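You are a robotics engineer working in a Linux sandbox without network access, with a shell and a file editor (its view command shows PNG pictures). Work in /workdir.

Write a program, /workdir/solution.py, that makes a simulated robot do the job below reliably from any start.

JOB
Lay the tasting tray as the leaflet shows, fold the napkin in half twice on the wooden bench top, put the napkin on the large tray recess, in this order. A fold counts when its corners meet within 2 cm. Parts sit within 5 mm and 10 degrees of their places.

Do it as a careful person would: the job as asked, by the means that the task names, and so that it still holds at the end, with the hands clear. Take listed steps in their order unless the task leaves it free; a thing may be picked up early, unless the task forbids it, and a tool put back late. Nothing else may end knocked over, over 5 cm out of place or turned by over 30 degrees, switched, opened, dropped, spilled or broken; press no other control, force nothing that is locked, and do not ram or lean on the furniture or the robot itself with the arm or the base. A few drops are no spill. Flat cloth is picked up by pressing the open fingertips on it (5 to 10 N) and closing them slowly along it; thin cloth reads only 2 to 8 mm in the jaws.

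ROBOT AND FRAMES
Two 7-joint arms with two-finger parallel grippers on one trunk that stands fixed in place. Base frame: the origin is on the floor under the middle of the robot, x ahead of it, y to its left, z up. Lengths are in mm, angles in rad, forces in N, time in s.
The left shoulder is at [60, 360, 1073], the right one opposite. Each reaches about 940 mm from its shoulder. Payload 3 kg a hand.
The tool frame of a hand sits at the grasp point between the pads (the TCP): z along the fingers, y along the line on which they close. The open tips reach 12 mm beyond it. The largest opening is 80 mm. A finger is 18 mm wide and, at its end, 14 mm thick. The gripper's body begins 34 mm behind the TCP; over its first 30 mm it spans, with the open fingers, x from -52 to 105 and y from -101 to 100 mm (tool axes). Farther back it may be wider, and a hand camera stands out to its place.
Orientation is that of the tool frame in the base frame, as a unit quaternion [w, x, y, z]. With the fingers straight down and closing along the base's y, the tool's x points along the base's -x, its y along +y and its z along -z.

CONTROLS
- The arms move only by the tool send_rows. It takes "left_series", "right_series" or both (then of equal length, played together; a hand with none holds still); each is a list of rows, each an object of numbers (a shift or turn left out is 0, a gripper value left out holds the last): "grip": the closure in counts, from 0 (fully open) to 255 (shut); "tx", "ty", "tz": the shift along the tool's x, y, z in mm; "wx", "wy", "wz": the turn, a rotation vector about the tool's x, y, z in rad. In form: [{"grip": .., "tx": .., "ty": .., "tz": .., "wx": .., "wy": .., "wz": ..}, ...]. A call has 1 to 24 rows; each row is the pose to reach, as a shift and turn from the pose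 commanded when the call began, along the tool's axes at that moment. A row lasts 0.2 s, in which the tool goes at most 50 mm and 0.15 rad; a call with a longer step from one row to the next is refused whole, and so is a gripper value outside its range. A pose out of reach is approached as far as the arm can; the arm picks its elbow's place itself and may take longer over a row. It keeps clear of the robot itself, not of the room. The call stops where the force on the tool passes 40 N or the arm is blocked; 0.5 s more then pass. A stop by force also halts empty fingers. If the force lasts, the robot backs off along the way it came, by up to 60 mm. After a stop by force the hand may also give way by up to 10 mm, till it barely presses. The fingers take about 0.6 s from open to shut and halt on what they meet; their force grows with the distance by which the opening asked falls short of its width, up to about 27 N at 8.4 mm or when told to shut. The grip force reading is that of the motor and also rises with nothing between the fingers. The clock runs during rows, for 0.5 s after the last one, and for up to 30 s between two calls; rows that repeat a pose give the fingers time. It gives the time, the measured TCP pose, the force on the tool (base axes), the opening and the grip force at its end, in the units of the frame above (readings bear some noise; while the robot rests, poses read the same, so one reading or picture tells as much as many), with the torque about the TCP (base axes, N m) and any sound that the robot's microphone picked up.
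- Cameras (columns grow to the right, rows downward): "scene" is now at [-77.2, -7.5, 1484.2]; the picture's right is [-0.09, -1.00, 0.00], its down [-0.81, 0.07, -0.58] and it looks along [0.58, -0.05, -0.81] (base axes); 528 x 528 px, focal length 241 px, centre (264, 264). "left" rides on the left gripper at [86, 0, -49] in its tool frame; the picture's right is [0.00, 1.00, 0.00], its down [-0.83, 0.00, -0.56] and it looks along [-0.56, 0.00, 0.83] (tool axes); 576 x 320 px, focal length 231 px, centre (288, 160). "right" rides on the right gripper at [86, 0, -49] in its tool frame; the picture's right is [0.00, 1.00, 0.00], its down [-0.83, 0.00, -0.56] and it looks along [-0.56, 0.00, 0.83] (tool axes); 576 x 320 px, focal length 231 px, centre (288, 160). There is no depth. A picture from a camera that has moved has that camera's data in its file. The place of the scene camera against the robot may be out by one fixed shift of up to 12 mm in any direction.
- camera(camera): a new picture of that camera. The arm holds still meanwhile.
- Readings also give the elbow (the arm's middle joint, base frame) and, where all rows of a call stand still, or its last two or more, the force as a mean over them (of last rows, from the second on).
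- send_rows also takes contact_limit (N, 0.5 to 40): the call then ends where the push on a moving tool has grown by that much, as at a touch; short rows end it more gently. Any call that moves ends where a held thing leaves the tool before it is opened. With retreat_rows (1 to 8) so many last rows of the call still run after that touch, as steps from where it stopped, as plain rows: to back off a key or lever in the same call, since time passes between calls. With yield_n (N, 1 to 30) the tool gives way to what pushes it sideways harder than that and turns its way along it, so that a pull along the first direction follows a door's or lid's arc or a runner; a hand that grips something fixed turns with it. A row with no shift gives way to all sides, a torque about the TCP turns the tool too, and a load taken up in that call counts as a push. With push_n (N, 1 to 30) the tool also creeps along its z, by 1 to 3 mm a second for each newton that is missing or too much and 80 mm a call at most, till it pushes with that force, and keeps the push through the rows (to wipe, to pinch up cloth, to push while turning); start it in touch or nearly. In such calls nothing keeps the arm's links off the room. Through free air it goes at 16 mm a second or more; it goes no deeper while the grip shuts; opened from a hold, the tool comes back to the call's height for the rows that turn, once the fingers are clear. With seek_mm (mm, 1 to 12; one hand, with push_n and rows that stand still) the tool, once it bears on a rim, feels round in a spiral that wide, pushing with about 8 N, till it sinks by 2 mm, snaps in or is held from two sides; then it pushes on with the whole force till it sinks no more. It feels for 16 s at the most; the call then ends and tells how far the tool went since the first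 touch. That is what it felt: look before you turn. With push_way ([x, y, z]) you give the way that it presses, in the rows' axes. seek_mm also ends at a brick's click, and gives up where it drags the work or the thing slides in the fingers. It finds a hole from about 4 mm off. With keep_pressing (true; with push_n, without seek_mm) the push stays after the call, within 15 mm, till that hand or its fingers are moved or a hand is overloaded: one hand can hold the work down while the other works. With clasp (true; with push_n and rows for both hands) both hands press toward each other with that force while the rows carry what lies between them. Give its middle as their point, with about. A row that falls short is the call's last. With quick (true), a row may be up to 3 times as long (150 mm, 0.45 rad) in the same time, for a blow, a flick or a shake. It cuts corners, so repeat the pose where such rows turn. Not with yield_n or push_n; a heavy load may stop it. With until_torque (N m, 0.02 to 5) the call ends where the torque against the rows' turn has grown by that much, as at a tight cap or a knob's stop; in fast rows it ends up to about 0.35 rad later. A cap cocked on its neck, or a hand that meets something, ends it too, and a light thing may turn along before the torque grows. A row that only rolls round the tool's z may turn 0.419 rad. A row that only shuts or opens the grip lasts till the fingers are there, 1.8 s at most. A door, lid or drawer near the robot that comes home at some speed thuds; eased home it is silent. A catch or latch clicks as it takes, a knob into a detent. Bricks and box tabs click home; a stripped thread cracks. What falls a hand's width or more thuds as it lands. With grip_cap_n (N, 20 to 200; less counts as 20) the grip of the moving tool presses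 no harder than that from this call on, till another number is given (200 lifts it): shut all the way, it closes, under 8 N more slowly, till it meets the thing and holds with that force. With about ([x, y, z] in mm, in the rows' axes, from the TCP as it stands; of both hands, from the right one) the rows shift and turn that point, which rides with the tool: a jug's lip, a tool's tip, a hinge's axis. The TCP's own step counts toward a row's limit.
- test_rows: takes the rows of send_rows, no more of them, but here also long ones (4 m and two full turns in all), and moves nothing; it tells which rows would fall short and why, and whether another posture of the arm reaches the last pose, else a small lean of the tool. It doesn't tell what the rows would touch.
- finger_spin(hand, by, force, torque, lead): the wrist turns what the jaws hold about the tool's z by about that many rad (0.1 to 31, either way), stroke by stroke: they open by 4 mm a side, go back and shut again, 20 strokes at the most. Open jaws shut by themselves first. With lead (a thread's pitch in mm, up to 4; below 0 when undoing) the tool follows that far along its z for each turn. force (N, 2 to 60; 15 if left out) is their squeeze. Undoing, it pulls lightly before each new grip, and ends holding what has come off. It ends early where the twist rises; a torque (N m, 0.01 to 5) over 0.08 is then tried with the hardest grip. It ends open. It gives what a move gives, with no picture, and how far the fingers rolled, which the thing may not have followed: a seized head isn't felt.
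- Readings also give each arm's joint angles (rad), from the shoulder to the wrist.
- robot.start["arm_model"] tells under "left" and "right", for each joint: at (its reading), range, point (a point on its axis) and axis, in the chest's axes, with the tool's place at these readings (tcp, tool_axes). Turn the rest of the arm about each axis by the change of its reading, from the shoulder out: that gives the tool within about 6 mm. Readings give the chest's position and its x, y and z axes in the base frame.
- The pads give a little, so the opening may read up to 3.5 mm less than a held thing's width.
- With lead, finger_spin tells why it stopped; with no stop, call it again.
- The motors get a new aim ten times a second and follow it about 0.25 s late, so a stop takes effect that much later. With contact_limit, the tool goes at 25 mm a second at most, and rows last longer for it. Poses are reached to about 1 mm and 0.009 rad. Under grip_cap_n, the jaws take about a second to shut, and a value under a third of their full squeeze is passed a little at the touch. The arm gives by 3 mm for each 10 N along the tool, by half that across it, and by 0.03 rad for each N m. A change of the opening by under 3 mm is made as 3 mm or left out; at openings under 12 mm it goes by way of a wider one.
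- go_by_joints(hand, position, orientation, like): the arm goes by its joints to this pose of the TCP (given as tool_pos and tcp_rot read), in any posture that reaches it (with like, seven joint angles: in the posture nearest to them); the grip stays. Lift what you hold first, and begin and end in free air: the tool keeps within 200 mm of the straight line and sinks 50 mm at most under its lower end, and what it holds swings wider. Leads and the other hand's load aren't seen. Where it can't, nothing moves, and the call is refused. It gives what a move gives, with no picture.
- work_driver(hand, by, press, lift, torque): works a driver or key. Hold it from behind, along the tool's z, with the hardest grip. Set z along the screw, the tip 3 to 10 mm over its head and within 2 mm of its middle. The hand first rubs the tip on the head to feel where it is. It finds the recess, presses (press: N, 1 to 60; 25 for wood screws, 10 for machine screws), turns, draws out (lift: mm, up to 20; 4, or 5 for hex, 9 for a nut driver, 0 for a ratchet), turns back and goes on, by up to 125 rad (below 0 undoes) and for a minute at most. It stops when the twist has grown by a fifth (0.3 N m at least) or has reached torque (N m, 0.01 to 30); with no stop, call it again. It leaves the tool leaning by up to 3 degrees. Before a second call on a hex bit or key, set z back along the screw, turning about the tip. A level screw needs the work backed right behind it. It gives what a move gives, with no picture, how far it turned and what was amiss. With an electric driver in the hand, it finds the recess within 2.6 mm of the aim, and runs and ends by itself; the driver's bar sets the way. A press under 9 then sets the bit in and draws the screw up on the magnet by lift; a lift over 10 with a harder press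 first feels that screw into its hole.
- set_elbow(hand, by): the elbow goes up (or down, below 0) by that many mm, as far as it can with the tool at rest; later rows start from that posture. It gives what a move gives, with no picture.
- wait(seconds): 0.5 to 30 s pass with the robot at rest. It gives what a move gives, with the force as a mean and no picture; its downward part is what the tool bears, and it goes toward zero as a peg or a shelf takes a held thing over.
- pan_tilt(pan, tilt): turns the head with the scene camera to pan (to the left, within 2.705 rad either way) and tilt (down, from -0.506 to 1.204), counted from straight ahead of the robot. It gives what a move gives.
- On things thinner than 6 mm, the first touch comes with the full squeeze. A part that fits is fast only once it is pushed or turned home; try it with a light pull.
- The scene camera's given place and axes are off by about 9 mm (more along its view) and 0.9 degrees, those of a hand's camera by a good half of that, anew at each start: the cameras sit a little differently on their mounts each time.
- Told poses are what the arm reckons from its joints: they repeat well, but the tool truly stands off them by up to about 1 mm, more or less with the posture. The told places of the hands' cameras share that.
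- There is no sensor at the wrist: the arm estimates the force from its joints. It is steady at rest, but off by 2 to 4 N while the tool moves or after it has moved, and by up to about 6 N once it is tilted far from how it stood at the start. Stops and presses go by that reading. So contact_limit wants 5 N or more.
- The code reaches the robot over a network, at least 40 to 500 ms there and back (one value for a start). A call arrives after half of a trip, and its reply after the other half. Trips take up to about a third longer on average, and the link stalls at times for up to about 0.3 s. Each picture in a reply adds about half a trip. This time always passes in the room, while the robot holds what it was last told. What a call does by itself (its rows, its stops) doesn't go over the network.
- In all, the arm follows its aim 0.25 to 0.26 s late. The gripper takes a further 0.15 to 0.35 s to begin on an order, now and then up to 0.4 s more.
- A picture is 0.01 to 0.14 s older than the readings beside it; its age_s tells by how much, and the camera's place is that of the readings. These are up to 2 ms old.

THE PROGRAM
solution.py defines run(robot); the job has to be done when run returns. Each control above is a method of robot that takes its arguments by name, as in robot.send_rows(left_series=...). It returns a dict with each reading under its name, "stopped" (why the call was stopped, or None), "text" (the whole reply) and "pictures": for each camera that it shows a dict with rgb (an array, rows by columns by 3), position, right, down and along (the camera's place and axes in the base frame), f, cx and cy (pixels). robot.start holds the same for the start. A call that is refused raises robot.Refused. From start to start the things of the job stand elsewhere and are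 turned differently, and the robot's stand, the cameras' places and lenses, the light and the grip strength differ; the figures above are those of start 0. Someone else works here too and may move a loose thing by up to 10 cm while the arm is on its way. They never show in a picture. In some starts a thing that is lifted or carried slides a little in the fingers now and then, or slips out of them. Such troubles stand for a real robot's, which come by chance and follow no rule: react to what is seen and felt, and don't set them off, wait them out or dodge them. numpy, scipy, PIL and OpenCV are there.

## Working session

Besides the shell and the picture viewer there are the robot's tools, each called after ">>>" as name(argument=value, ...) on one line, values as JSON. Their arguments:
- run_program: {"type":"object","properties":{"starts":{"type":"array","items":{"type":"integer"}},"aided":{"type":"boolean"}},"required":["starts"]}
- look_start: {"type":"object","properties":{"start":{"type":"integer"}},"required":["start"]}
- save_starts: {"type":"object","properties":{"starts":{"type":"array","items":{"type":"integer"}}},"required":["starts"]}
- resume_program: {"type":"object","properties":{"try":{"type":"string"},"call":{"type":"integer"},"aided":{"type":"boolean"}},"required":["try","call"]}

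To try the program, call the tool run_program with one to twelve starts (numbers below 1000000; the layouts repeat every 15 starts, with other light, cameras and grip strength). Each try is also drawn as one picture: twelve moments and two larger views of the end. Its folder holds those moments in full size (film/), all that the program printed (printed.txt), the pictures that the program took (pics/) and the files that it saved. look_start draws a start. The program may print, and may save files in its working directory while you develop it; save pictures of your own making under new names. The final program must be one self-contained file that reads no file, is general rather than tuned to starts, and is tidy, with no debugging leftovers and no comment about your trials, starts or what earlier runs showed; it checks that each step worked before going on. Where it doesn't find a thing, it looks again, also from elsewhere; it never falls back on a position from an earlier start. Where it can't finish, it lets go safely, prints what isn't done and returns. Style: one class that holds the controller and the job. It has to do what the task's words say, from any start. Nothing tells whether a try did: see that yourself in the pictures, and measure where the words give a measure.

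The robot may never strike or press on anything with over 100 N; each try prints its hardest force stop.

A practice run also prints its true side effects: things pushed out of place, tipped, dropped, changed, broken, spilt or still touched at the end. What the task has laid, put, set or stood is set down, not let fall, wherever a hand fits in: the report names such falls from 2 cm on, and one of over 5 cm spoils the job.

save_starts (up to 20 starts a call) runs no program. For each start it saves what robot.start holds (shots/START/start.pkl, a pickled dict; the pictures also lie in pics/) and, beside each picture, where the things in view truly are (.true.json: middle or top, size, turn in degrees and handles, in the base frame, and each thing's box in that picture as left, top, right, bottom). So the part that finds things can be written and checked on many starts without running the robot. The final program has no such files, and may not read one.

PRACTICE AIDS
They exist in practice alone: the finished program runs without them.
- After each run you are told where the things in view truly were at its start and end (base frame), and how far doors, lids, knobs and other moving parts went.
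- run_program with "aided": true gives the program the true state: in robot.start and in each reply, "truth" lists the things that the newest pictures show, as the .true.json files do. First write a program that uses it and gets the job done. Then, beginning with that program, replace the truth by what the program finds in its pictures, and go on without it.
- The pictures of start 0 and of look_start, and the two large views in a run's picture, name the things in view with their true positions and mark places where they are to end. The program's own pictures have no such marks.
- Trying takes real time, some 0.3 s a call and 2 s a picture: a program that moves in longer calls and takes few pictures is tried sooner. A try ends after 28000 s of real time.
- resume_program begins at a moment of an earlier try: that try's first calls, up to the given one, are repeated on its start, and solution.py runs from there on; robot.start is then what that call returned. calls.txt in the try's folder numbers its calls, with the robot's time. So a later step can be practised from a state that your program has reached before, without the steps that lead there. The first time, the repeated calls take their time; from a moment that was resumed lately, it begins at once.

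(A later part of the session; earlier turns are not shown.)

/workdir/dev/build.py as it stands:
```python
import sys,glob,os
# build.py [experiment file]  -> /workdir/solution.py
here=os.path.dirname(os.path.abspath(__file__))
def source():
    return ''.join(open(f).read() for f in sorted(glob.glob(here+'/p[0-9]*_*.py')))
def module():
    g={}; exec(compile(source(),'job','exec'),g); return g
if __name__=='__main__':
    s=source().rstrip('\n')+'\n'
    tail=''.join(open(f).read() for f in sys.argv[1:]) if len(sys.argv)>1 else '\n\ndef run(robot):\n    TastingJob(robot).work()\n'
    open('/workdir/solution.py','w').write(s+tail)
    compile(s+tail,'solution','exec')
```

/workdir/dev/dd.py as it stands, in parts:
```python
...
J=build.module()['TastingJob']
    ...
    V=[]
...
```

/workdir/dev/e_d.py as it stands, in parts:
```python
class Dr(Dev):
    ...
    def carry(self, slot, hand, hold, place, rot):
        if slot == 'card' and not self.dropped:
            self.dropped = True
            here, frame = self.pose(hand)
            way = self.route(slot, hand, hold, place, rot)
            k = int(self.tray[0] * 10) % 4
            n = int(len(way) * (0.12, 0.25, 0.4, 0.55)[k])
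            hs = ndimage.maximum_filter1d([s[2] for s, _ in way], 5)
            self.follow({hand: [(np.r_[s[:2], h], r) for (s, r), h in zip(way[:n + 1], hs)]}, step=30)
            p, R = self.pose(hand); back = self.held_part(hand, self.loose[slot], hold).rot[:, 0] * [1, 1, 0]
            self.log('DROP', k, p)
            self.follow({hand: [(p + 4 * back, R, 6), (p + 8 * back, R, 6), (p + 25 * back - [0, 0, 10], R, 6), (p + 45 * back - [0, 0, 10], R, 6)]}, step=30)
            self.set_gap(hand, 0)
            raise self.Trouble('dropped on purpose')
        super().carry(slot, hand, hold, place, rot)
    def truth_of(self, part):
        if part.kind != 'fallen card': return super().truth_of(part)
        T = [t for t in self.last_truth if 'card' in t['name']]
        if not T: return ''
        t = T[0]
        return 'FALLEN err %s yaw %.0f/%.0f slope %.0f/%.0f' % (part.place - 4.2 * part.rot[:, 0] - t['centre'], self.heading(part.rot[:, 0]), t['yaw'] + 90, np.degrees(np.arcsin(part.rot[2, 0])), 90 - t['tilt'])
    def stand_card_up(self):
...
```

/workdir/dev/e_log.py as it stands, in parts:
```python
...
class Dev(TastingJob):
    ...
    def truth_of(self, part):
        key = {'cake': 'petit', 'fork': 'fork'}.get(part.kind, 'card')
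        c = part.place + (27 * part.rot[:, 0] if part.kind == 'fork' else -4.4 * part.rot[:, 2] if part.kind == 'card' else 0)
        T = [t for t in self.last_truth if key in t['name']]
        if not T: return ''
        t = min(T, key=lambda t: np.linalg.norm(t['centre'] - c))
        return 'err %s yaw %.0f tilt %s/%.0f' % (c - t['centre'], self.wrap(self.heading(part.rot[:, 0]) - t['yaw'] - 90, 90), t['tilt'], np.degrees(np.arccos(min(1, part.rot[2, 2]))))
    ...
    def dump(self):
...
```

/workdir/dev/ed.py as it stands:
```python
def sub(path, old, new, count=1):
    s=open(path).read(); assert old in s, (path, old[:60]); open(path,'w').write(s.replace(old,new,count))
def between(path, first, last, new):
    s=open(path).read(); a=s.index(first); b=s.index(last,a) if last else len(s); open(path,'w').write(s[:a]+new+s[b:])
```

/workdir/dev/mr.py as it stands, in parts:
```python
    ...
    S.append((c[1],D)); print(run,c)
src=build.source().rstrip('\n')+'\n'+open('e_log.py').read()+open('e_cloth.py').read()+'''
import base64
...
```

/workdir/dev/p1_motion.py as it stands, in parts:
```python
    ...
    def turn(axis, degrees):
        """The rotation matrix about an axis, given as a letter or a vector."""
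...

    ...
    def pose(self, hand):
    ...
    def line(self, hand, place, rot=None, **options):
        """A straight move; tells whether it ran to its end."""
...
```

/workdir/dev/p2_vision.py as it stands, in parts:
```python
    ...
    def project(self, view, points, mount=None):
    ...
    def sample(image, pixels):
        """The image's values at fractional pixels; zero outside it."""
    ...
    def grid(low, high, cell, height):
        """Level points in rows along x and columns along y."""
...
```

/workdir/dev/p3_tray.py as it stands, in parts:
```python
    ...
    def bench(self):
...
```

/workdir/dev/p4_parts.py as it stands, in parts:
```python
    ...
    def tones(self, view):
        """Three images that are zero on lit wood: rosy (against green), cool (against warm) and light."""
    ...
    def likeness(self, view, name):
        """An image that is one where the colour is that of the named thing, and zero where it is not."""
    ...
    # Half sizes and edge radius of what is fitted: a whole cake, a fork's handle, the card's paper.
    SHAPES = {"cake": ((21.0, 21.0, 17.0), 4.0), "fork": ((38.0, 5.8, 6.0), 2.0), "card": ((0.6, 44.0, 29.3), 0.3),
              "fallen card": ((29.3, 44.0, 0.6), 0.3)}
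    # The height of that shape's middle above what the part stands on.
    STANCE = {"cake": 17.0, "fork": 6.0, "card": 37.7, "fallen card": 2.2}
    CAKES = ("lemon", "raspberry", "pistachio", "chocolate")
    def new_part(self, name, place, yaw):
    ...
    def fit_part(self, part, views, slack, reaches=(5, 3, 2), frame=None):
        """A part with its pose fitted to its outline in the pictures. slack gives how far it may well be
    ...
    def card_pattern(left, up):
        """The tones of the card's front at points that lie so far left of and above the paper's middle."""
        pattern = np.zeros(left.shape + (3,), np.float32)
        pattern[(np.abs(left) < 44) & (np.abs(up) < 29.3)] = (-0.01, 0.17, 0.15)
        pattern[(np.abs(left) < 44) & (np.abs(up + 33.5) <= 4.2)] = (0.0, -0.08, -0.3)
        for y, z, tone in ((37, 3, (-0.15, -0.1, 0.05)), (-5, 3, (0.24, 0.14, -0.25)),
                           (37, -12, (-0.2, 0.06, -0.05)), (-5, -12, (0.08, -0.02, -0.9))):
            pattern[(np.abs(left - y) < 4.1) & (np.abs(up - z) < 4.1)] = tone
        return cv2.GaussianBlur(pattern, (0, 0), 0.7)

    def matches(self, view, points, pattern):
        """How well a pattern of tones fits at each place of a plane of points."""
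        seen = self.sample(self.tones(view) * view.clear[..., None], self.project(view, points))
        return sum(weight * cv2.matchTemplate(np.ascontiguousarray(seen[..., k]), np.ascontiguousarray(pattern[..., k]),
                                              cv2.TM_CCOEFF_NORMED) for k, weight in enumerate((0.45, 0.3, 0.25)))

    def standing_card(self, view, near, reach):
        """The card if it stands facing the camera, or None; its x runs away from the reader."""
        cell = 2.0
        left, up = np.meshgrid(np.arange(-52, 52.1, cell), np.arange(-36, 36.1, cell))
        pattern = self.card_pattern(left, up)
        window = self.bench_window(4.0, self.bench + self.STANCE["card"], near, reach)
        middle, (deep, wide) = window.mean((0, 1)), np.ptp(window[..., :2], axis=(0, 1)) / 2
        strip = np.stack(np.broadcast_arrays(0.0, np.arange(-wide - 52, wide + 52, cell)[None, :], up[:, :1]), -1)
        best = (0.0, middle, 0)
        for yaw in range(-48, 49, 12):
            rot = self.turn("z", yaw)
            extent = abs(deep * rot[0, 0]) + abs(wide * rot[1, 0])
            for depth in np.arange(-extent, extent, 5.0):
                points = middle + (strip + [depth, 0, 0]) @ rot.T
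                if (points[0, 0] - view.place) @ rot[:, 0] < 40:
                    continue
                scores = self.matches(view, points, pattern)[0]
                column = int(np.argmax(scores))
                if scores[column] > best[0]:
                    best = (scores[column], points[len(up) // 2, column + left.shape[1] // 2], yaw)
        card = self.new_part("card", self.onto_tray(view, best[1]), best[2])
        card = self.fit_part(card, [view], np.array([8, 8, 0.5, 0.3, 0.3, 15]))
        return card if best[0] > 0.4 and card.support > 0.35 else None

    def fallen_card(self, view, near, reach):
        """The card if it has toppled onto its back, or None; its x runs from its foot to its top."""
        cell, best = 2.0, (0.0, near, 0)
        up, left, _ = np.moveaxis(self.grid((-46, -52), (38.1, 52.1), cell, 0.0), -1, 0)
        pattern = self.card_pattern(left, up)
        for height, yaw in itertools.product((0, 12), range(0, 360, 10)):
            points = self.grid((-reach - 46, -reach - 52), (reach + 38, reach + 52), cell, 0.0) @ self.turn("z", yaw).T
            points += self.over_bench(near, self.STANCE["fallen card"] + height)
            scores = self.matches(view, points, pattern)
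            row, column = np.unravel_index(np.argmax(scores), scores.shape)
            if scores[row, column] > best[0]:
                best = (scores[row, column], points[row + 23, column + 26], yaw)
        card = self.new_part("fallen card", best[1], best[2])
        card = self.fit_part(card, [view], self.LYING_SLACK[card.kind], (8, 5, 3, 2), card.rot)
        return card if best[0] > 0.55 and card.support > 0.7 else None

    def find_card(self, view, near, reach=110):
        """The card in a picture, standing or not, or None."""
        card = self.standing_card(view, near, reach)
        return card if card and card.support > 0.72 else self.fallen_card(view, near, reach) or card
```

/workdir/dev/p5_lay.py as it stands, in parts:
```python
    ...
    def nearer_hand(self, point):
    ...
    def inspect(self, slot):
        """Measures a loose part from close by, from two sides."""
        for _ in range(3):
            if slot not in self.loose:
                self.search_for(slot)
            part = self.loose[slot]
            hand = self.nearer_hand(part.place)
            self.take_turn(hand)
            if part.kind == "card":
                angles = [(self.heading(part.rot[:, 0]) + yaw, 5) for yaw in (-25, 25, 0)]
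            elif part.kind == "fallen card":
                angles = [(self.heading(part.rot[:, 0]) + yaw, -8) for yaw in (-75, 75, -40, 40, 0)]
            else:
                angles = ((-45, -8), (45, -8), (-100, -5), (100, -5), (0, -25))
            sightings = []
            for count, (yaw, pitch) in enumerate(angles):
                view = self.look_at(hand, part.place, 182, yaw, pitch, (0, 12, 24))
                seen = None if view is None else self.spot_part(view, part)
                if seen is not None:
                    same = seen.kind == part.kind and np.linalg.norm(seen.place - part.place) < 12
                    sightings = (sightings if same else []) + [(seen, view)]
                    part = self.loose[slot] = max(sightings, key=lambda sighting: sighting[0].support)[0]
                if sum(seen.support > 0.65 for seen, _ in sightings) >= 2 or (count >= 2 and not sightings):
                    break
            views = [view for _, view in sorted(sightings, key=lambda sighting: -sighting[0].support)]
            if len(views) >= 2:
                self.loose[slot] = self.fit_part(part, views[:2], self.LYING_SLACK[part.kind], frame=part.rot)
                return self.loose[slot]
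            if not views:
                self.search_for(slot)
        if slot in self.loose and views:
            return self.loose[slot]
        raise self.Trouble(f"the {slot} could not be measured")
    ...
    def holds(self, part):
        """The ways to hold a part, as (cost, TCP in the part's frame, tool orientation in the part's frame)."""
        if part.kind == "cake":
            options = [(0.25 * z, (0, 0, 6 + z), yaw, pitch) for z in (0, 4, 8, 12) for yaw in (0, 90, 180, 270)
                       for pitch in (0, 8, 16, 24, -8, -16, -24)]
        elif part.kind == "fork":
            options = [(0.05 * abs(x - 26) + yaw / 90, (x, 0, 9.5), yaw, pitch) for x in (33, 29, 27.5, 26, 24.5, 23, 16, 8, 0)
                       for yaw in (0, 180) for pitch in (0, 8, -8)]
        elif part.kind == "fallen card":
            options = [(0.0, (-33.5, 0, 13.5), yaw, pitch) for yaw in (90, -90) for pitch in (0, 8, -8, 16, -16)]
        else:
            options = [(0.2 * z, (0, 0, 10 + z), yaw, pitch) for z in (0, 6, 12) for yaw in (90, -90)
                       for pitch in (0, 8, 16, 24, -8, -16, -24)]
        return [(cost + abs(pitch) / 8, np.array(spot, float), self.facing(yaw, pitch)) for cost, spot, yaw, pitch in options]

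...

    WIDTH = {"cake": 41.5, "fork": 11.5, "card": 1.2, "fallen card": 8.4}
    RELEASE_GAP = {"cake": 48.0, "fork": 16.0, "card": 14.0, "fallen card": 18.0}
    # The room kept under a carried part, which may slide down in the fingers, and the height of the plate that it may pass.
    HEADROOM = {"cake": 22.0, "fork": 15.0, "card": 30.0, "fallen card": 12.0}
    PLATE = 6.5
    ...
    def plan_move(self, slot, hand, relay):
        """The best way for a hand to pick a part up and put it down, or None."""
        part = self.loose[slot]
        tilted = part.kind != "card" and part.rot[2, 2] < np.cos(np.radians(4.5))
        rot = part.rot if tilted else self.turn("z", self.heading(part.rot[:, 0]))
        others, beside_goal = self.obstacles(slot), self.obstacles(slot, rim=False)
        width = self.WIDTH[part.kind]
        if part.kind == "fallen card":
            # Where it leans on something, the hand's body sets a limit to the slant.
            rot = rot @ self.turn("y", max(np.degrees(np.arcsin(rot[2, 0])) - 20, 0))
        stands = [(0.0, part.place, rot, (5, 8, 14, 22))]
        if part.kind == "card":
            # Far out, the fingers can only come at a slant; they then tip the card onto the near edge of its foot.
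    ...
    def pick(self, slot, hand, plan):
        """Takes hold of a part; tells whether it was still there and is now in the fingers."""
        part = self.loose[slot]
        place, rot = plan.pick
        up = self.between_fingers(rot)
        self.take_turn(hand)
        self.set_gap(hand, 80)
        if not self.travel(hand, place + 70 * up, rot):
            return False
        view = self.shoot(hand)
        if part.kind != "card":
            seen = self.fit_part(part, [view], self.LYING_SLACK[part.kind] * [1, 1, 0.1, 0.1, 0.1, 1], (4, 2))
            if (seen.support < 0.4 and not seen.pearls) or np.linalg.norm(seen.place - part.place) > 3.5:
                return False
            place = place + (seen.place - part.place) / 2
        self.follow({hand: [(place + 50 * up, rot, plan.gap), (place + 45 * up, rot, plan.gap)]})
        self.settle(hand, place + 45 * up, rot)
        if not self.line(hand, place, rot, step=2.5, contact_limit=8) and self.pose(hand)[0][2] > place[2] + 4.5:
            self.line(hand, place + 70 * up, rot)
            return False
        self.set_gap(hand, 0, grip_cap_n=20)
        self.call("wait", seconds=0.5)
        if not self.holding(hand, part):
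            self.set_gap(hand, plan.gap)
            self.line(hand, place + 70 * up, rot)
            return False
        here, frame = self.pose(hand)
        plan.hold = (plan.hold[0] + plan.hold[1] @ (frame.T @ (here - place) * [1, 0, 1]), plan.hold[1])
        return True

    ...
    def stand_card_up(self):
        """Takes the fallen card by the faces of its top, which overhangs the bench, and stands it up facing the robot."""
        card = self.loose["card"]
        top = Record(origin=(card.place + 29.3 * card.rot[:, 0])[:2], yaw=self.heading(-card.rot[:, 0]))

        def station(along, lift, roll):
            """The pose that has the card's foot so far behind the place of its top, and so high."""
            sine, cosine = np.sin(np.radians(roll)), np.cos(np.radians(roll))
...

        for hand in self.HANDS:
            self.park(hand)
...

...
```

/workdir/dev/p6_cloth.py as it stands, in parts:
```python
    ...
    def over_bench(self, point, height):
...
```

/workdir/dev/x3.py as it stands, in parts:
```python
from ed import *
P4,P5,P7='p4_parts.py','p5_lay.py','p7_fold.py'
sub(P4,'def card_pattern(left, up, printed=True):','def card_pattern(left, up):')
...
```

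View /tmp/a.png

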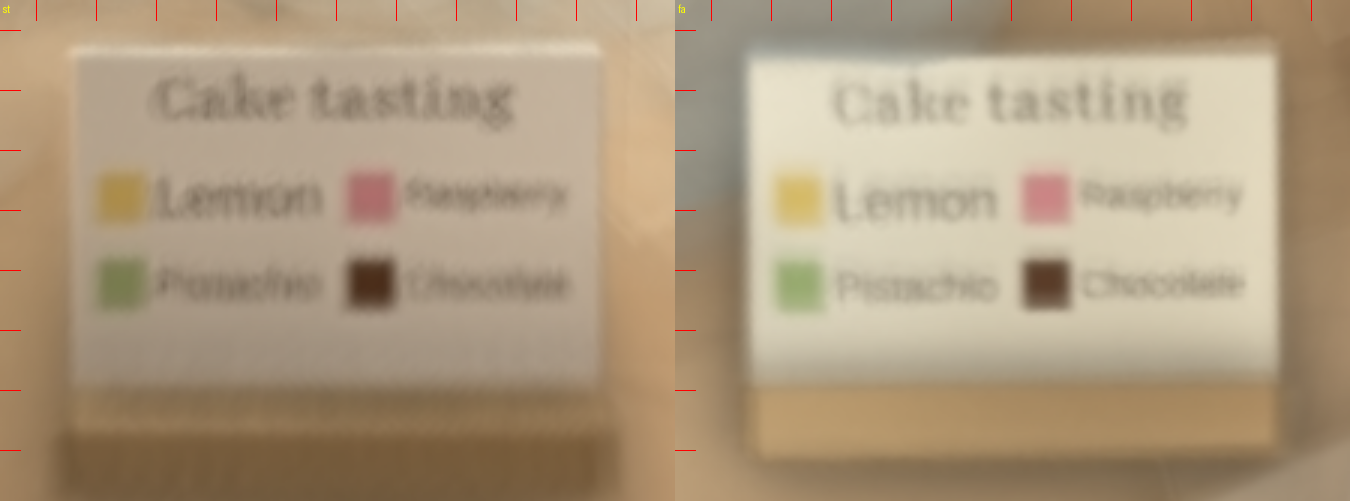

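```bash
cd /workdir/dev; cat > x4.py <<'E'
from ed import *
P4,P5,P7='p4_parts.py','p5_lay.py','p7_fold.py'
sub(P4,'''"card": ((0.6, 44.0, 29.3), 0.3),
              "fallen card": ((29.3, 44.0, 0.6), 0.3)}''','''"card": ((0.6, 44.0, 27.8), 0.3),
              "fallen card": ((27.5, 44.0, 0.6), 0.3)}''')
sub(P4,'"card": 37.7,','"card": 38.8,')
between(P4,'        pattern[(np.abs(left) < 44) & (np.abs(up) < 29.3)]','            pattern[(np.abs(left - y)','''        pattern[(np.abs(left) < 44) & (np.abs(up) < 27.8)] = (-0.02, 0.18, 0.05)
        pattern[(np.abs(left) < 44) & (np.abs(up + 33.8) <= 6)] = (-0.01, -0.05, -0.2)
        for y, z, tone in ((35.7, 3.2, (-0.15, -0.2, 0.0)), (-5.8, 3.2, (0.3, 0.12, -0.25)),
                           (35.7, -11.1, (-0.24, 0.03, -0.1)), (-5.8, -11.1, (0.08, -0.12, -0.9))):
''')
sub(P5,'(0.2 * z, (0, 0, 10 + z), yaw, pitch)','(0.2 * z, (0, 0, 9 + z), yaw, pitch)')
sub(P5,'"fallen card": 8.4}','"fallen card": 12.0}')
sub(P5,'"fallen card": 18.0}','"fallen card": 20.0}')
sub(P5,'card.place + 29.3 * card.rot[:, 0]','card.place + 27.5 * card.rot[:, 0]')
sub(P5,'''                if sum(seen.support > 0.65 for seen, _ in sightings) >= 2 or (count >= 2 and not sightings):
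                    break
''','''                if sum(seen.support > 0.65 for seen, _ in sightings) >= 2 or (count >= 2 and not sightings) or part.kind != kind:
                    break
''')
sub(P5,'''            part = self.loose[slot]
            hand = self.nearer_hand(part.place)
''','''            part = self.loose[slot]
            hand, kind = self.nearer_hand(part.place), part.kind
''')
sub(P5,'''        """Measures a loose part from close by, from two sides."""
        for _ in range(3):''','''        """Measures a loose part from close by, from two sides."""
        for _ in range(4):''')
sub(P5,'''        tilted = part.kind != "card" and part.rot[2, 2] < np.cos(np.radians(4.5))
''','''        tilted = part.rot[2, 2] < np.cos(np.radians({"card": 90, "fallen card": 7}.get(part.kind, 4.5)))
''')
sub(P5,'''        if not self.line(hand, place, rot, step=2.5, contact_limit=8) and self.pose(hand)[0][2] > place[2] + 4.5:
            self.line(hand, place + 70 * up, rot)
            return False
''','''        # A fallen card's foot stands out so little that a fingertip has to rest on the paper beside it.
        deeper = 6.0 * (part.kind == "fallen card")
        if (not self.line(hand, place - deeper * up, rot, step=2.5, contact_limit=8)
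                and self.pose(hand)[0][2] > place[2] + 4.5 + deeper / 2):
            self.line(hand, place + 70 * up, rot)
            return False
''')
sub(P5,'''        plan.hold = (plan.hold[0] + plan.hold[1] @ (frame.T @ (here - place) * [1, 0, 1]), plan.hold[1])''','''        if not deeper:
            plan.hold = (plan.hold[0] + plan.hold[1] @ (frame.T @ (here - place) * [1, 0, 1]), plan.hold[1])''')
sub(P5,'(-33.5, 0, 13.5)','(-33.5, 0, 14.5)')
sub('e_log.py','-4.4 * part.rot[:, 2]','-5.5 * part.rot[:, 2]')
sub('e_d.py','4.2 * part.rot[:, 0]','5.7 * part.rot[:, 0]')
E
python3 x4.py; cat > t_c6.py <<'E'
import sys,time
from dd import *
from multiprocessing import Pool
def one(name):
    out=[]; j,V=dump(name); prev=None; n=0
    m=J.matches
    for v in V:
        t=[t for t in v.truth if 'card' in t['name']]
        if not t or v.gap<60 or v.tray is None or not any(k in v.tag for k in('inspect','search_for')): continue
        t=t[0]; j.tray=v.tray; c=np.array(t['centre'],float); p=j.project(v,c)
        if not(60<p[0]<516 and 50<p[1]<270): continue
        if 'inspect' in v.tag and np.linalg.norm(p-[288,160])>60: continue
        n+=1
        if n>9: break
        best=[0]
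        def mm(*a): s=m(j,*a); best[0]=max(best[0],s.max()); return s
        j.matches=mm
        a=j.standing_card(v,c+[20,-15,0],110); ma=best[0]; best[0]=0; b=j.fallen_card(v,c+[20,-15,0],110); mb=best[0]
        r=a if a and a.support>0.72 else b or a
        s='%s %s t%.0f tilt %d | st %.2f %s | fa %.2f %s -> %s'%(name,v.tag[:6],v.clock,t['tilt'],ma,a and '%.2f'%a.support,mb,b and '%.2f'%b.support,r and r.kind)
        if r and prev and prev[0].kind==r.kind and v.clock-prev[1].clock<9 and 'inspect' in prev[1].tag:
            f=j.fit_part(r,[v,prev[1]],j.LYING_SLACK[r.kind],frame=r.rot); up=f.rot[:,2 if r.kind=='card' else 0]
            s+=' two: err %s tilt %.0f sup %.2f'%(f.place-5.6*up-c,np.degrees(np.arccos(up[2])),f.support)
        prev=r and (r,v); out.append(s)
    return out
if __name__=='__main__':
    names=[d.split('/')[-1] for a in sys.argv[1:] for d in sorted(glob.glob('/workdir/runs/'+a))]
    for o in Pool(2).map(one,names):
        for l in o: print(l)
E
OMP_NUM_THREADS=1 python3 t_c6.py 054_start16 054_start22 055_start[0178] | cut -c5-
```

```text
start16 search t35 tilt 0 | st 0.37 None | fa 0.45 None -> None
start16 inspec t96 tilt 0 | st 0.36 None | fa 0.32 None -> None
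start16 inspec t99 tilt 0 | st 0.32 None | fa 0.39 None -> None
start16 search t149 tilt 67 | st 0.33 None | fa 0.45 None -> None
start16 search t151 tilt 67 | st 0.45 0.77 | fa 0.44 None -> card
start16 inspec t157 tilt 67 | st 0.36 None | fa 0.56 0.93 -> fallen card
start16 inspec t162 tilt 67 | st 0.31 None | fa 0.41 None -> None
start16 inspec t164 tilt 67 | st 0.50 None | fa 0.56 1.00 -> fallen card
start16 search t167 tilt 67 | st 0.40 None | fa 0.40 None -> None
start22 search t34 tilt 0 | st 0.39 None | fa 0.41 None -> None
start22 inspec t250 tilt 0 | st 0.60 0.82 | fa 0.45 None -> card
start22 inspec t254 tilt 0 | st 0.53 0.82 | fa 0.54 None -> card two: err [-0.3 -0.9 -0.3] tilt 0 sup 0.82
start0 search t32 tilt 0 | st 0.61 0.81 | fa 0.61 None -> card
start0 inspec t205 tilt 0 | st 0.68 0.89 | fa 0.52 None -> card
start0 inspec t209 tilt 0 | st 0.81 0.95 | fa 0.66 0.80 -> card two: err [-0.3 -0.3  1. ] tilt 0 sup 0.95
start0 inspec t249 tilt 94 | st 0.41 None | fa 0.81 1.00 -> fallen card
start0 inspec t252 tilt 94 | st 0.54 0.39 | fa 0.80 1.00 -> fallen card two: err [2.4 0.3 0.6] tilt 97 sup 1.00
start0 inspec t300 tilt 94 | st 0.32 None | fa 0.83 0.91 -> fallen card
start0 inspec t307 tilt 94 | st 0.34 None | fa 0.80 1.00 -> fallen card two: err [ 1.6  0.8 -0. ] tilt 94 sup 0.82
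start0 inspec t317 tilt 94 | st 0.32 None | fa 0.82 0.98 -> fallen card
start0 inspec t324 tilt 94 | st 0.34 None | fa 0.80 1.00 -> fallen card two: err [ 2.1  0.7 -0.3] tilt 94 sup 0.76
start1 search t40 tilt 0 | st 0.41 0.80 | fa 0.44 None -> card
start1 inspec t180 tilt 0 | st 0.38 None | fa 0.31 None -> None
start1 inspec t184 tilt 0 | st 0.38 None | fa 0.37 None -> None
start1 inspec t234 tilt 92 | st 0.34 None | fa 0.57 1.00 -> fallen card
start1 inspec t239 tilt 92 | st 0.32 None | fa 0.58 1.00 -> fallen card two: err [ 0.5 -0.1  0.5] tilt 96 sup 1.00
start7 search t33 tilt 0 | st 0.33 None | fa 0.40 None -> None
start7 search t39 tilt 0 | st 0.35 None | fa 0.35 None -> None
start7 search t48 tilt 0 | st 0.57 0.86 | fa 0.44 None -> card
start7 inspec t265 tilt 0 | st 0.54 0.66 | fa 0.47 None -> card
start7 inspec t269 tilt 0 | st 0.60 0.75 | fa 0.51 None -> card two: err [-1.1 -0.3  0. ] tilt 0 sup 0.70
start7 inspec t272 tilt 0 | st 0.52 0.88 | fa 0.55 None -> card two: err [-1.2 -0.3  0.1] tilt 0 sup 0.79
start7 inspec t316 tilt 84 | st 0.34 None | fa 0.47 None -> None
start7 inspec t320 tilt 84 | st 0.38 None | fa 0.55 1.00 -> fallen card
start7 inspec t323 tilt 84 | st 0.29 None | fa 0.53 None -> None
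start8 search t36 tilt 0 | st 0.80 0.54 | fa 0.66 None -> card
```

```bash
cd /workdir/dev; python3 - <<'E'
from ed import *
P4='p4_parts.py'
sub(P4,'''        """How well a pattern of tones fits at each place of a plane of points."""
        seen = self.sample(self.tones(view) * view.clear[..., None], self.project(view, points))
''','''        """How well a pattern of tones fits at each place of a plane of points. The napkin counts as bare bench."""
        if not hasattr(view, "plain"):
            view.plain = self.tones(view) * (view.clear * (1 - self.likeness(view, "napkin")))[..., None]
        seen = self.sample(view.plain, self.project(view, points))
''')
E
OMP_NUM_THREADS=1 python3 t_c6.py 054_start16 054_start22 055_start[0178] | cut -c5-
```

```text
start16 search t35 tilt 0 | st 0.74 0.83 | fa 0.52 None -> card
start16 inspec t96 tilt 0 | st 0.67 0.98 | fa 0.50 None -> card
start16 inspec t99 tilt 0 | st 0.65 0.96 | fa 0.58 0.82 -> card two: err [-1.2  0.2  0.9] tilt 0 sup 0.97
start16 search t149 tilt 67 | st 0.33 None | fa 0.43 None -> None
start16 search t151 tilt 67 | st 0.45 0.77 | fa 0.40 None -> card
start16 inspec t157 tilt 67 | st 0.36 None | fa 0.56 0.93 -> fallen card
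start16 inspec t162 tilt 67 | st 0.32 None | fa 0.41 None -> None
start16 inspec t164 tilt 67 | st 0.50 None | fa 0.56 1.00 -> fallen card
start16 search t167 tilt 67 | st 0.39 None | fa 0.40 None -> None
start22 search t34 tilt 0 | st 0.70 0.71 | fa 0.41 None -> card
start22 inspec t250 tilt 0 | st 0.66 0.82 | fa 0.45 None -> card
start22 inspec t254 tilt 0 | st 0.63 0.84 | fa 0.55 None -> card two: err [-0.3 -0.9 -0.3] tilt 0 sup 0.82
start0 search t32 tilt 0 | st 0.61 0.81 | fa 0.61 None -> card
start0 inspec t205 tilt 0 | st 0.68 0.89 | fa 0.52 None -> card
start0 inspec t209 tilt 0 | st 0.81 0.95 | fa 0.66 0.80 -> card two: err [-0.3 -0.3  1. ] tilt 0 sup 0.95
start0 inspec t249 tilt 94 | st 0.41 None | fa 0.81 1.00 -> fallen card
start0 inspec t252 tilt 94 | st 0.54 0.39 | fa 0.80 1.00 -> fallen card two: err [2.4 0.3 0.6] tilt 97 sup 1.00
start0 inspec t300 tilt 94 | st 0.32 None | fa 0.83 0.91 -> fallen card
start0 inspec t307 tilt 94 | st 0.33 None | fa 0.80 1.00 -> fallen card two: err [ 1.6  0.8 -0. ] tilt 94 sup 0.82
start0 inspec t317 tilt 94 | st 0.32 None | fa 0.83 0.98 -> fallen card
start0 inspec t324 tilt 94 | st 0.33 None | fa 0.80 1.00 -> fallen card two: err [ 2.1  0.7 -0.3] tilt 94 sup 0.76
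start1 search t40 tilt 0 | st 0.69 0.80 | fa 0.53 None -> card
start1 inspec t180 tilt 0 | st 0.67 1.00 | fa 0.54 None -> card
start1 inspec t184 tilt 0 | st 0.69 1.00 | fa 0.64 0.89 -> card two: err [-1.6  0.7  1.3] tilt 0 sup 1.00
start1 inspec t234 tilt 92 | st 0.44 0.38 | fa 0.82 1.00 -> fallen card
start1 inspec t239 tilt 92 | st 0.48 0.41 | fa 0.79 1.00 -> fallen card two: err [ 0.5 -0.1  0.5] tilt 96 sup 1.00
start7 search t33 tilt 0 | st 0.64 0.60 | fa 0.40 None -> card
start7 search t39 tilt 0 | st 0.72 0.80 | fa 0.38 None -> card
start7 search t48 tilt 0 | st 0.57 0.86 | fa 0.44 None -> card
start7 inspec t265 tilt 0 | st 0.59 0.66 | fa 0.48 None -> card
start7 inspec t269 tilt 0 | st 0.61 0.75 | fa 0.52 None -> card two: err [-1.1 -0.3  0. ] tilt 0 sup 0.70
start7 inspec t272 tilt 0 | st 0.64 0.88 | fa 0.59 None -> card two: err [-1.2 -0.3  0.1] tilt 0 sup 0.79
start7 inspec t316 tilt 84 | st 0.38 None | fa 0.69 1.00 -> fallen card
start7 inspec t320 tilt 84 | st 0.42 0.37 | fa 0.73 1.00 -> fallen card two: err [-0.7 -0.6  2.1] tilt 86 sup 1.00
start7 inspec t323 tilt 84 | st 0.44 None | fa 0.70 1.00 -> fallen card two: err [-0.2 -0.6  0.8] tilt 86 sup 1.00
start8 search t36 tilt 0 | st 0.80 0.54 | fa 0.66 None -> card
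```

```bash
cd /workdir/dev; python3 - <<'E'
from ed import *
P4='p4_parts.py'
between(P4,'    def fallen_card(','    def find_card(','''    def fallen_card(self, view, near, reach):
        """The card if it lies on its back, flat or leaning on something, or None; its x runs from its foot to its top."""
        cell, best = 2.0, (0.0, near, np.eye(3))
        for (height, slope), yaw in itertools.product(((2, 0), (15, 22)), range(0, 360, 10)):
            middle, rot = self.over_bench(near, height), self.turn("z", yaw) @ self.turn("y", -slope)
            patch, points = (middle + self.grid((-more - 46, -more - 52), (more + 38, more + 52), cell, 0.0)
                             @ self.turn("z", yaw).T for more in (0, reach))
            ways = patch - view.place
            local = (view.place + ways * ((middle - view.place) @ rot[:, 2]) / (ways @ rot[:, 2:]) - middle) @ rot
            scores = self.matches(view, points, self.card_pattern(local[..., 1], local[..., 0]))
            row, column = np.unravel_index(np.argmax(scores), scores.shape)
            if scores[row, column] > best[0]:
                best = (scores[row, column], points[row + 23, column + 26], rot)
        card = self.new_part("fallen card", best[1], 0)
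        card.rot = best[2]
        card = self.fit_part(card, [view], self.LYING_SLACK[card.kind], (8, 5, 3, 2), card.rot)
        return card if best[0] > 0.55 and card.support > 0.7 else None

''')
sub(P4,'return card if best[0] > 0.4 and card.support > 0.35 else None','return card if best[0] > 0.48 and card.support > 0.45 else None')
E
OMP_NUM_THREADS=1 python3 t_c6.py 054_start16 052_start8 055_start[4578] 054_start2[0-9] | cut -c5-
```

```text
start16 search t35 tilt 0 | st 0.74 0.83 | fa 0.63 0.73 -> card
start16 inspec t96 tilt 0 | st 0.67 0.98 | fa 0.52 None -> card
start16 inspec t99 tilt 0 | st 0.65 0.96 | fa 0.58 0.75 -> card two: err [-1.2  0.2  0.9] tilt 0 sup 0.97
start16 search t149 tilt 67 | st 0.33 None | fa 0.58 1.00 -> fallen card
start16 search t151 tilt 67 | st 0.45 None | fa 0.65 0.87 -> fallen card two: err [-1.6 -0.7  2.4] tilt 70 sup 0.87
start16 inspec t157 tilt 67 | st 0.36 None | fa 0.76 0.93 -> fallen card two: err [0.7 0.  0.7] tilt 69 sup 0.94
start16 inspec t162 tilt 67 | st 0.32 None | fa 0.54 None -> None
start16 inspec t164 tilt 67 | st 0.50 None | fa 0.77 1.00 -> fallen card
start16 search t167 tilt 67 | st 0.39 None | fa 0.57 0.96 -> fallen card two: err [-0.  -0.4  0.9] tilt 70 sup 1.00
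start8 search t35 tilt 0 | st 0.80 0.57 | fa 0.63 None -> card
start8 inspec t291 tilt 94 | st 0.39 None | fa 0.78 1.00 -> fallen card
start8 search t297 tilt 94 | st 0.50 None | fa 0.75 0.96 -> fallen card two: err [ 0.8 -2.   0.5] tilt 97 sup 0.98
start4 search t39 tilt 0 | st 0.72 0.85 | fa 0.67 None -> card
start4 inspec t178 tilt 0 | st 0.61 0.91 | fa 0.53 None -> card
start4 inspec t182 tilt 0 | st 0.74 0.95 | fa 0.61 None -> card two: err [-0.8  1.5  0.6] tilt 0 sup 0.96
start4 inspec t225 tilt 88 | st 0.37 None | fa 0.68 1.00 -> fallen card
start4 inspec t231 tilt 88 | st 0.38 None | fa 0.71 1.00 -> fallen card two: err [ 1.   0.4 -0.2] tilt 90 sup 1.00
start5 search t34 tilt 0 | st 0.64 0.98 | fa 0.64 0.85 -> card
start5 inspec t156 tilt 0 | st 0.84 0.98 | fa 0.56 None -> card
start5 inspec t160 tilt 0 | st 0.82 1.00 | fa 0.63 None -> card two: err [-0.4 -0.3  0.3] tilt 0 sup 0.99
start5 inspec t201 tilt 0 | st 0.72 1.00 | fa 0.59 None -> card
start7 search t33 tilt 0 | st 0.64 0.60 | fa 0.71 None -> card
start7 search t39 tilt 0 | st 0.72 0.80 | fa 0.50 None -> card
start7 search t48 tilt 0 | st 0.57 0.86 | fa 0.45 None -> card
start7 inspec t265 tilt 0 | st 0.59 0.66 | fa 0.52 None -> card
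start7 inspec t269 tilt 0 | st 0.61 0.75 | fa 0.53 None -> card two: err [-1.1 -0.3  0. ] tilt 0 sup 0.70
start7 inspec t272 tilt 0 | st 0.64 0.88 | fa 0.57 None -> card two: err [-1.2 -0.3  0.1] tilt 0 sup 0.79
start7 inspec t316 tilt 84 | st 0.38 None | fa 0.67 1.00 -> fallen card
start7 inspec t320 tilt 84 | st 0.42 None | fa 0.70 1.00 -> fallen card two: err [-0.7 -0.6  2.1] tilt 86 sup 1.00
start7 inspec t323 tilt 84 | st 0.44 None | fa 0.67 1.00 -> fallen card two: err [-0.2 -0.6  0.7] tilt 86 sup 1.00
start8 search t36 tilt 0 | st 0.80 0.54 | fa 0.62 None -> card
start20 search t39 tilt 0 | st 0.57 0.83 | fa 0.60 None -> card
start20 inspec t176 tilt 0 | st 0.71 0.96 | fa 0.53 None -> card
start20 inspec t181 tilt 0 | st 0.69 0.91 | fa 0.59 None -> card two: err [-0.1 -0.5  0.2] tilt 0 sup 0.96
start21 search t35 tilt 0 | st 0.57 0.96 | fa 0.55 None -> card
start22 search t34 tilt 0 | st 0.70 0.71 | fa 0.73 None -> card
start22 inspec t250 tilt 0 | st 0.66 0.82 | fa 0.50 None -> card
start22 inspec t254 tilt 0 | st 0.63 0.84 | fa 0.56 None -> card two: err [-0.3 -0.9 -0.3] tilt 0 sup 0.82
start23 search t39 tilt 0 | st 0.79 0.77 | fa 0.66 None -> card
start25 search t33 tilt 0 | st 0.58 0.86 | fa 0.45 None -> card
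start25 inspec t190 tilt 0 | st 0.60 0.96 | fa 0.49 None -> card
start25 inspec t193 tilt 0 | st 0.63 0.89 | fa 0.59 0.80 -> card two: err [-0.1 -0.5 -0.5] tilt 0 sup 0.92
start26 search t32 tilt 0 | st 0.74 0.49 | fa 0.60 None -> card
start26 inspec t90 tilt 0 | st 0.59 0.96 | fa 0.52 None -> card
start26 inspec t94 tilt 0 | st 0.73 0.82 | fa 0.60 0.76 -> card two: err [-0.   0.6 -0.4] tilt 0 sup 0.90
start26 inspec t97 tilt 0 | st 0.68 0.88 | fa 0.59 None -> card two: err [-0.5  0.5  0.2] tilt 0 sup 0.90
start27 search t35 tilt 0 | st 0.81 1.00 | fa 0.62 None -> card
start27 inspec t99 tilt 0 | st 0.78 0.96 | fa 0.54 None -> card
start27 inspec t103 tilt 0 | st 0.84 0.98 | fa 0.62 None -> card two: err [-0.5  0.1  0.8] tilt 0 sup 0.98
start29 search t35 tilt 0 | st 0.56 0.88 | fa 0.39 None -> card
```

```bash
cd /workdir/dev; python3 - <<'E'
from ed import *
sub('p4_parts.py','best[0] > 0.55 and card.support > 0.7 else','best[0] > 0.55 and card.support > 0.82 else')
sub('e_d.py',"k = int(self.tray[0] * 10) % 4","k = int(self.tray[0] * 10 + 1) % 4")
E
python3 build.py e_log.py e_d.py
```

```text
(no output)
```

>>> run_program(starts=[0,1,8,9,13], aided=true)

```text
start 0: the program ran to its end; ended at 391 s after 233 calls; force stops 0; side effects: none; picture: runs/056_start0/film.png
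truly, at the start (base frame, mm): tasting tray middle [801.0, -197.0, 747.0], turned -90.0 degrees; flavour card middle [612.0, 190.0, 773.0], turned -82.0 degrees; iced petit four middle [612.0, -121.0, 763.0], turned -117.0 degrees; iced petit four middle [702.0, 166.0, 758.0], turned -60.0 degrees; iced petit four middle [611.0, -215.0, 763.0], turned 45.0 degrees; iced petit four middle [672.0, 90.0, 761.0], turned -90.0 degrees; cake fork middle [572.0, -366.0, 746.0], turned 0.0 degrees; cake fork middle [639.0, -364.0, 746.0], turned 15.0 degrees; napkin middle [824.0, 244.0, 758.0], its own corners [[816.0, 341.0, 741.0], [766.0, 268.0, 741.0], [832.0, 112.0, 741.0], [938.0, 290.0, 741.0]], 35% lying open; wooden bench top top [874.0, 370.0, 740.0], turned -90.0 degrees; large tray recess top [802.0, -95.0, 749.0], turned -90.0 degrees; clothes peg middle [642.0, 395.0, 748.0], turned -10.0 degrees; sample plate middle [635.0, -83.0, 743.0], turned -90.0 degrees
truly, at the end (base frame, mm): tasting tray middle [801.0, -197.0, 747.0], turned -90.0 degrees; flavour card middle [879.0, -298.0, 782.0], turned -90.0 degrees; iced petit four middle [612.0, -121.0, 763.0], turned -117.0 degrees; iced petit four middle [813.0, -306.0, 767.0], turned -1.0 degrees; iced petit four middle [611.0, -215.0, 763.0], turned 45.0 degrees; iced petit four middle [743.0, -305.0, 766.0], turned -90.0 degrees; cake fork middle [572.0, -366.0, 746.0], turned 0.0 degrees; cake fork middle [639.0, -364.0, 746.0], turned 15.0 degrees; napkin middle [824.0, 244.0, 758.0], its own corners [[816.0, 341.0, 741.0], [766.0, 268.0, 741.0], [832.0, 112.0, 741.0], [938.0, 290.0, 741.0]], 35% lying open; wooden bench top top [874.0, 370.0, 740.0], turned -90.0 degrees; large tray recess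 top [801.0, -95.0, 749.0], turned -90.0 degrees; sample plate middle [635.0, -83.0, 743.0], turned -90.0 degrees; clothes peg middle [642.0, 395.0, 748.0], turned -10.0 degrees; leaflet middle [1075.0, 7.0, 873.0], turned -91.0 degrees

start 1: the program ran to its end; ended at 480 s after 248 calls; force stops 0; side effects: none; picture: runs/056_start1/film.png
truly, at the start (base frame, mm): tasting tray middle [841.0, -161.0, 747.0], turned -91.0 degrees; flavour card middle [689.0, 194.0, 773.0], turned -77.0 degrees; iced petit four middle [628.0, -146.0, 763.0], turned 91.0 degrees; iced petit four middle [603.0, 19.0, 761.0], turned -89.0 degrees; iced petit four middle [671.0, -231.0, 763.0], turned 85.0 degrees; iced petit four middle [628.0, -49.0, 763.0], turned 78.0 degrees; cake fork middle [594.0, -339.0, 746.0], turned 163.0 degrees; cake fork middle [692.0, -365.0, 746.0], turned 1.0 degrees; napkin middle [769.0, 231.0, 757.0], its own corners [[746.0, 321.0, 742.0], [732.0, 242.0, 749.0], [831.0, 117.0, 741.0], [781.0, 278.0, 761.0]], 25% lying open; wooden bench top top [874.0, 370.0, 740.0], turned -90.0 degrees; large tray recess top [843.0, -59.0, 749.0], turned -91.0 degrees; clothes peg middle [642.0, 395.0, 748.0], turned -10.0 degrees; sample plate middle [654.0, -90.0, 743.0], turned -91.0 degrees
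truly, at the end (base frame, mm): tasting tray middle [841.0, -161.0, 747.0], turned -91.0 degrees; flavour card middle [918.0, -264.0, 785.0], turned 88.0 degrees; iced petit four middle [628.0, -146.0, 763.0], turned 91.0 degrees; iced petit four middle [852.0, -269.0, 767.0], turned 178.0 degrees; iced petit four middle [671.0, -231.0, 763.0], turned 85.0 degrees; iced petit four middle [782.0, -268.0, 766.0], turned -1.0 degrees; cake fork middle [594.0, -339.0, 746.0], turned 163.0 degrees; cake fork middle [692.0, -365.0, 746.0], turned 1.0 degrees; napkin middle [769.0, 231.0, 757.0], its own corners [[746.0, 321.0, 742.0], [732.0, 242.0, 749.0], [831.0, 117.0, 741.0], [781.0, 278.0, 761.0]], 25% lying open; wooden bench top top [874.0, 370.0, 740.0], turned -90.0 degrees; large tray recess top [843.0, -59.0, 749.0], turned -91.0 degrees; leaflet middle [1085.0, -53.0, 873.0], turned -90.0 degrees; sample plate middle [654.0, -90.0, 743.0], turned -91.0 degrees; clothes peg middle [642.0, 395.0, 748.0], turned -10.0 degrees

start 8: the program ran to its end; ended at 491 s after 250 calls; force stops 0; side effects: none; picture: runs/056_start8/film.png
truly, at the start (base frame, mm): tasting tray middle [808.0, -216.0, 747.0], turned -89.0 degrees; flavour card middle [621.0, 129.0, 773.0], turned -114.0 degrees; iced petit four middle [597.0, 26.0, 763.0], turned -76.0 degrees; iced petit four middle [692.0, 211.0, 758.0], turned -57.0 degrees; iced petit four middle [608.0, -232.0, 763.0], turned 130.0 degrees; iced petit four middle [617.0, -125.0, 763.0], turned -164.0 degrees; cake fork middle [601.0, -367.0, 746.0], turned 8.0 degrees; cake fork middle [655.0, -343.0, 746.0], turned -1.0 degrees; napkin middle [818.0, 253.0, 755.0], its own corners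 [[824.0, 341.0, 742.0], [795.0, 259.0, 741.0], [839.0, 111.0, 742.0], [912.0, 281.0, 741.0]], 26% lying open; wooden bench top top [874.0, 370.0, 740.0], turned -90.0 degrees; large tray recess top [806.0, -114.0, 749.0], turned -89.0 degrees; clothes peg middle [642.0, 395.0, 748.0], turned -10.0 degrees; sample plate middle [624.0, -100.0, 743.0], turned -87.0 degrees
truly, at the end (base frame, mm): tasting tray middle [807.0, -216.0, 747.0], turned -89.0 degrees; flavour card middle [887.0, -317.0, 782.0], turned -89.0 degrees; iced petit four middle [820.0, -259.0, 766.0], turned -179.0 degrees; iced petit four middle [821.0, -325.0, 767.0], turned -179.0 degrees; iced petit four middle [608.0, -232.0, 763.0], turned 130.0 degrees; iced petit four middle [617.0, -125.0, 763.0], turned -164.0 degrees; cake fork middle [601.0, -367.0, 746.0], turned 8.0 degrees; cake fork middle [655.0, -343.0, 746.0], turned -1.0 degrees; napkin middle [818.0, 253.0, 755.0], its own corners [[824.0, 341.0, 742.0], [795.0, 259.0, 741.0], [839.0, 111.0, 742.0], [912.0, 281.0, 741.0]], 26% lying open; wooden bench top top [874.0, 370.0, 740.0], turned -90.0 degrees; large tray recess top [806.0, -114.0, 749.0], turned -89.0 degrees; leaflet middle [1071.0, -86.0, 873.0], turned -87.0 degrees; sample plate middle [624.0, -100.0, 743.0], turned -87.0 degrees; clothes peg middle [642.0, 395.0, 748.0], turned -10.0 degrees

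start 9: the program ran to its end; ended at 465 s after 242 calls; force stops 0; side effects: none; picture: runs/056_start9/film.png
truly, at the start (base frame, mm): tasting tray middle [803.0, -187.0, 747.0], turned -92.0 degrees; flavour card middle [727.0, 143.0, 773.0], turned -85.0 degrees; iced petit four middle [596.0, -117.0, 763.0], turned 27.0 degrees; iced petit four middle [669.0, 237.0, 758.0], turned -175.0 degrees; iced petit four middle [581.0, -205.0, 762.0], turned -153.0 degrees; iced petit four middle [602.0, 48.0, 763.0], turned 1.0 degrees; cake fork middle [600.0, -354.0, 746.0], turned -8.0 degrees; cake fork middle [650.0, -329.0, 746.0], turned -11.0 degrees; napkin middle [813.0, 230.0, 757.0], its own corners [[798.0, 333.0, 741.0], [767.0, 249.0, 741.0], [836.0, 89.0, 741.0], [922.0, 303.0, 741.0]], 35% lying open; wooden bench top top [874.0, 370.0, 740.0], turned -90.0 degrees; large tray recess top [806.0, -85.0, 749.0], turned -92.0 degrees; sample plate middle [627.0, -83.0, 743.0], turned -90.0 degrees; clothes peg middle [642.0, 395.0, 748.0], turned -10.0 degrees
truly, at the end (base frame, mm): tasting tray middle [803.0, -187.0, 747.0], turned -92.0 degrees; flavour card middle [878.0, -292.0, 782.0], turned -92.0 degrees; iced petit four middle [596.0, -117.0, 763.0], turned 27.0 degrees; iced petit four middle [812.0, -297.0, 767.0], turned 178.0 degrees; iced petit four middle [581.0, -205.0, 762.0], turned -153.0 degrees; iced petit four middle [741.0, -295.0, 766.0], turned -2.0 degrees; cake fork middle [600.0, -354.0, 746.0], turned -8.0 degrees; cake fork middle [650.0, -329.0, 746.0], turned -11.0 degrees; napkin middle [813.0, 230.0, 757.0], its own corners [[798.0, 333.0, 741.0], [767.0, 249.0, 741.0], [836.0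, 89.0, 741.0], [922.0, 303.0, 741.0]], 35% lying open; wooden bench top top [874.0, 370.0, 740.0], turned -90.0 degrees; large tray recess top [806.0, -86.0, 749.0], turned -92.0 degrees; leaflet middle [1047.0, -115.0, 873.0], turned -91.0 degrees; sample plate middle [627.0, -83.0, 743.0], turned -90.0 degrees; clothes peg middle [642.0, 395.0, 748.0], turned -10.0 degrees

start 13: the program ran to its end; ended at 441 s after 266 calls; force stops 0; side effects: none; picture: runs/056_start13/film.png
truly, at the start (base frame, mm): tasting tray middle [823.0, -244.0, 747.0], turned -87.0 degrees; flavour card middle [622.0, 136.0, 773.0], turned -87.0 degrees; iced petit four middle [598.0, -51.0, 763.0], turned 70.0 degrees; iced petit four middle [684.0, 110.0, 758.0], turned -48.0 degrees; iced petit four middle [650.0, -261.0, 763.0], turned 79.0 degrees; iced petit four middle [647.0, -119.0, 763.0], turned -26.0 degrees; cake fork middle [560.0, -189.0, 746.0], turned 180.0 degrees; cake fork middle [610.0, -376.0, 746.0], turned 153.0 degrees; napkin middle [808.0, 211.0, 757.0], its own corners [[813.0, 298.0, 742.0], [771.0, 222.0, 741.0], [844.0, 76.0, 741.0], [897.0, 252.0, 741.0]], 26% lying open; wooden bench top top [874.0, 320.0, 740.0], turned -90.0 degrees; large tray recess top [817.0, -142.0, 749.0], turned -87.0 degrees; sample plate middle [627.0, -145.0, 743.0], turned -90.0 degrees; clothes peg middle [642.0, 345.0, 748.0], turned -10.0 degrees
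truly, at the end (base frame, mm): tasting tray middle [823.0, -244.0, 747.0], turned -87.0 degrees; flavour card middle [907.0, -338.0, 782.0], turned -87.0 degrees; iced petit four middle [838.0, -286.0, 766.0], turned -177.0 degrees; iced petit four middle [843.0, -352.0, 767.0], turned -177.0 degrees; iced petit four middle [650.0, -261.0, 763.0], turned 79.0 degrees; iced petit four middle [772.0, -355.0, 766.0], turned 94.0 degrees; cake fork middle [560.0, -189.0, 746.0], turned 180.0 degrees; cake fork middle [610.0, -376.0, 746.0], turned 153.0 degrees; napkin middle [808.0, 211.0, 757.0], its own corners [[813.0, 298.0, 742.0], [771.0, 222.0, 741.0], [844.0, 76.0, 741.0], [897.0, 252.0, 741.0]], 26% lying open; wooden bench top top [874.0, 320.0, 740.0], turned -90.0 degrees; large tray recess top [816.0, -142.0, 749.0], turned -87.0 degrees; leaflet middle [1064.0, -175.0, 873.0], turned -91.0 degrees; sample plate middle [627.0, -145.0, 743.0], turned -90.0 degrees; clothes peg middle [642.0, 345.0, 748.0], turned -10.0 degrees
```

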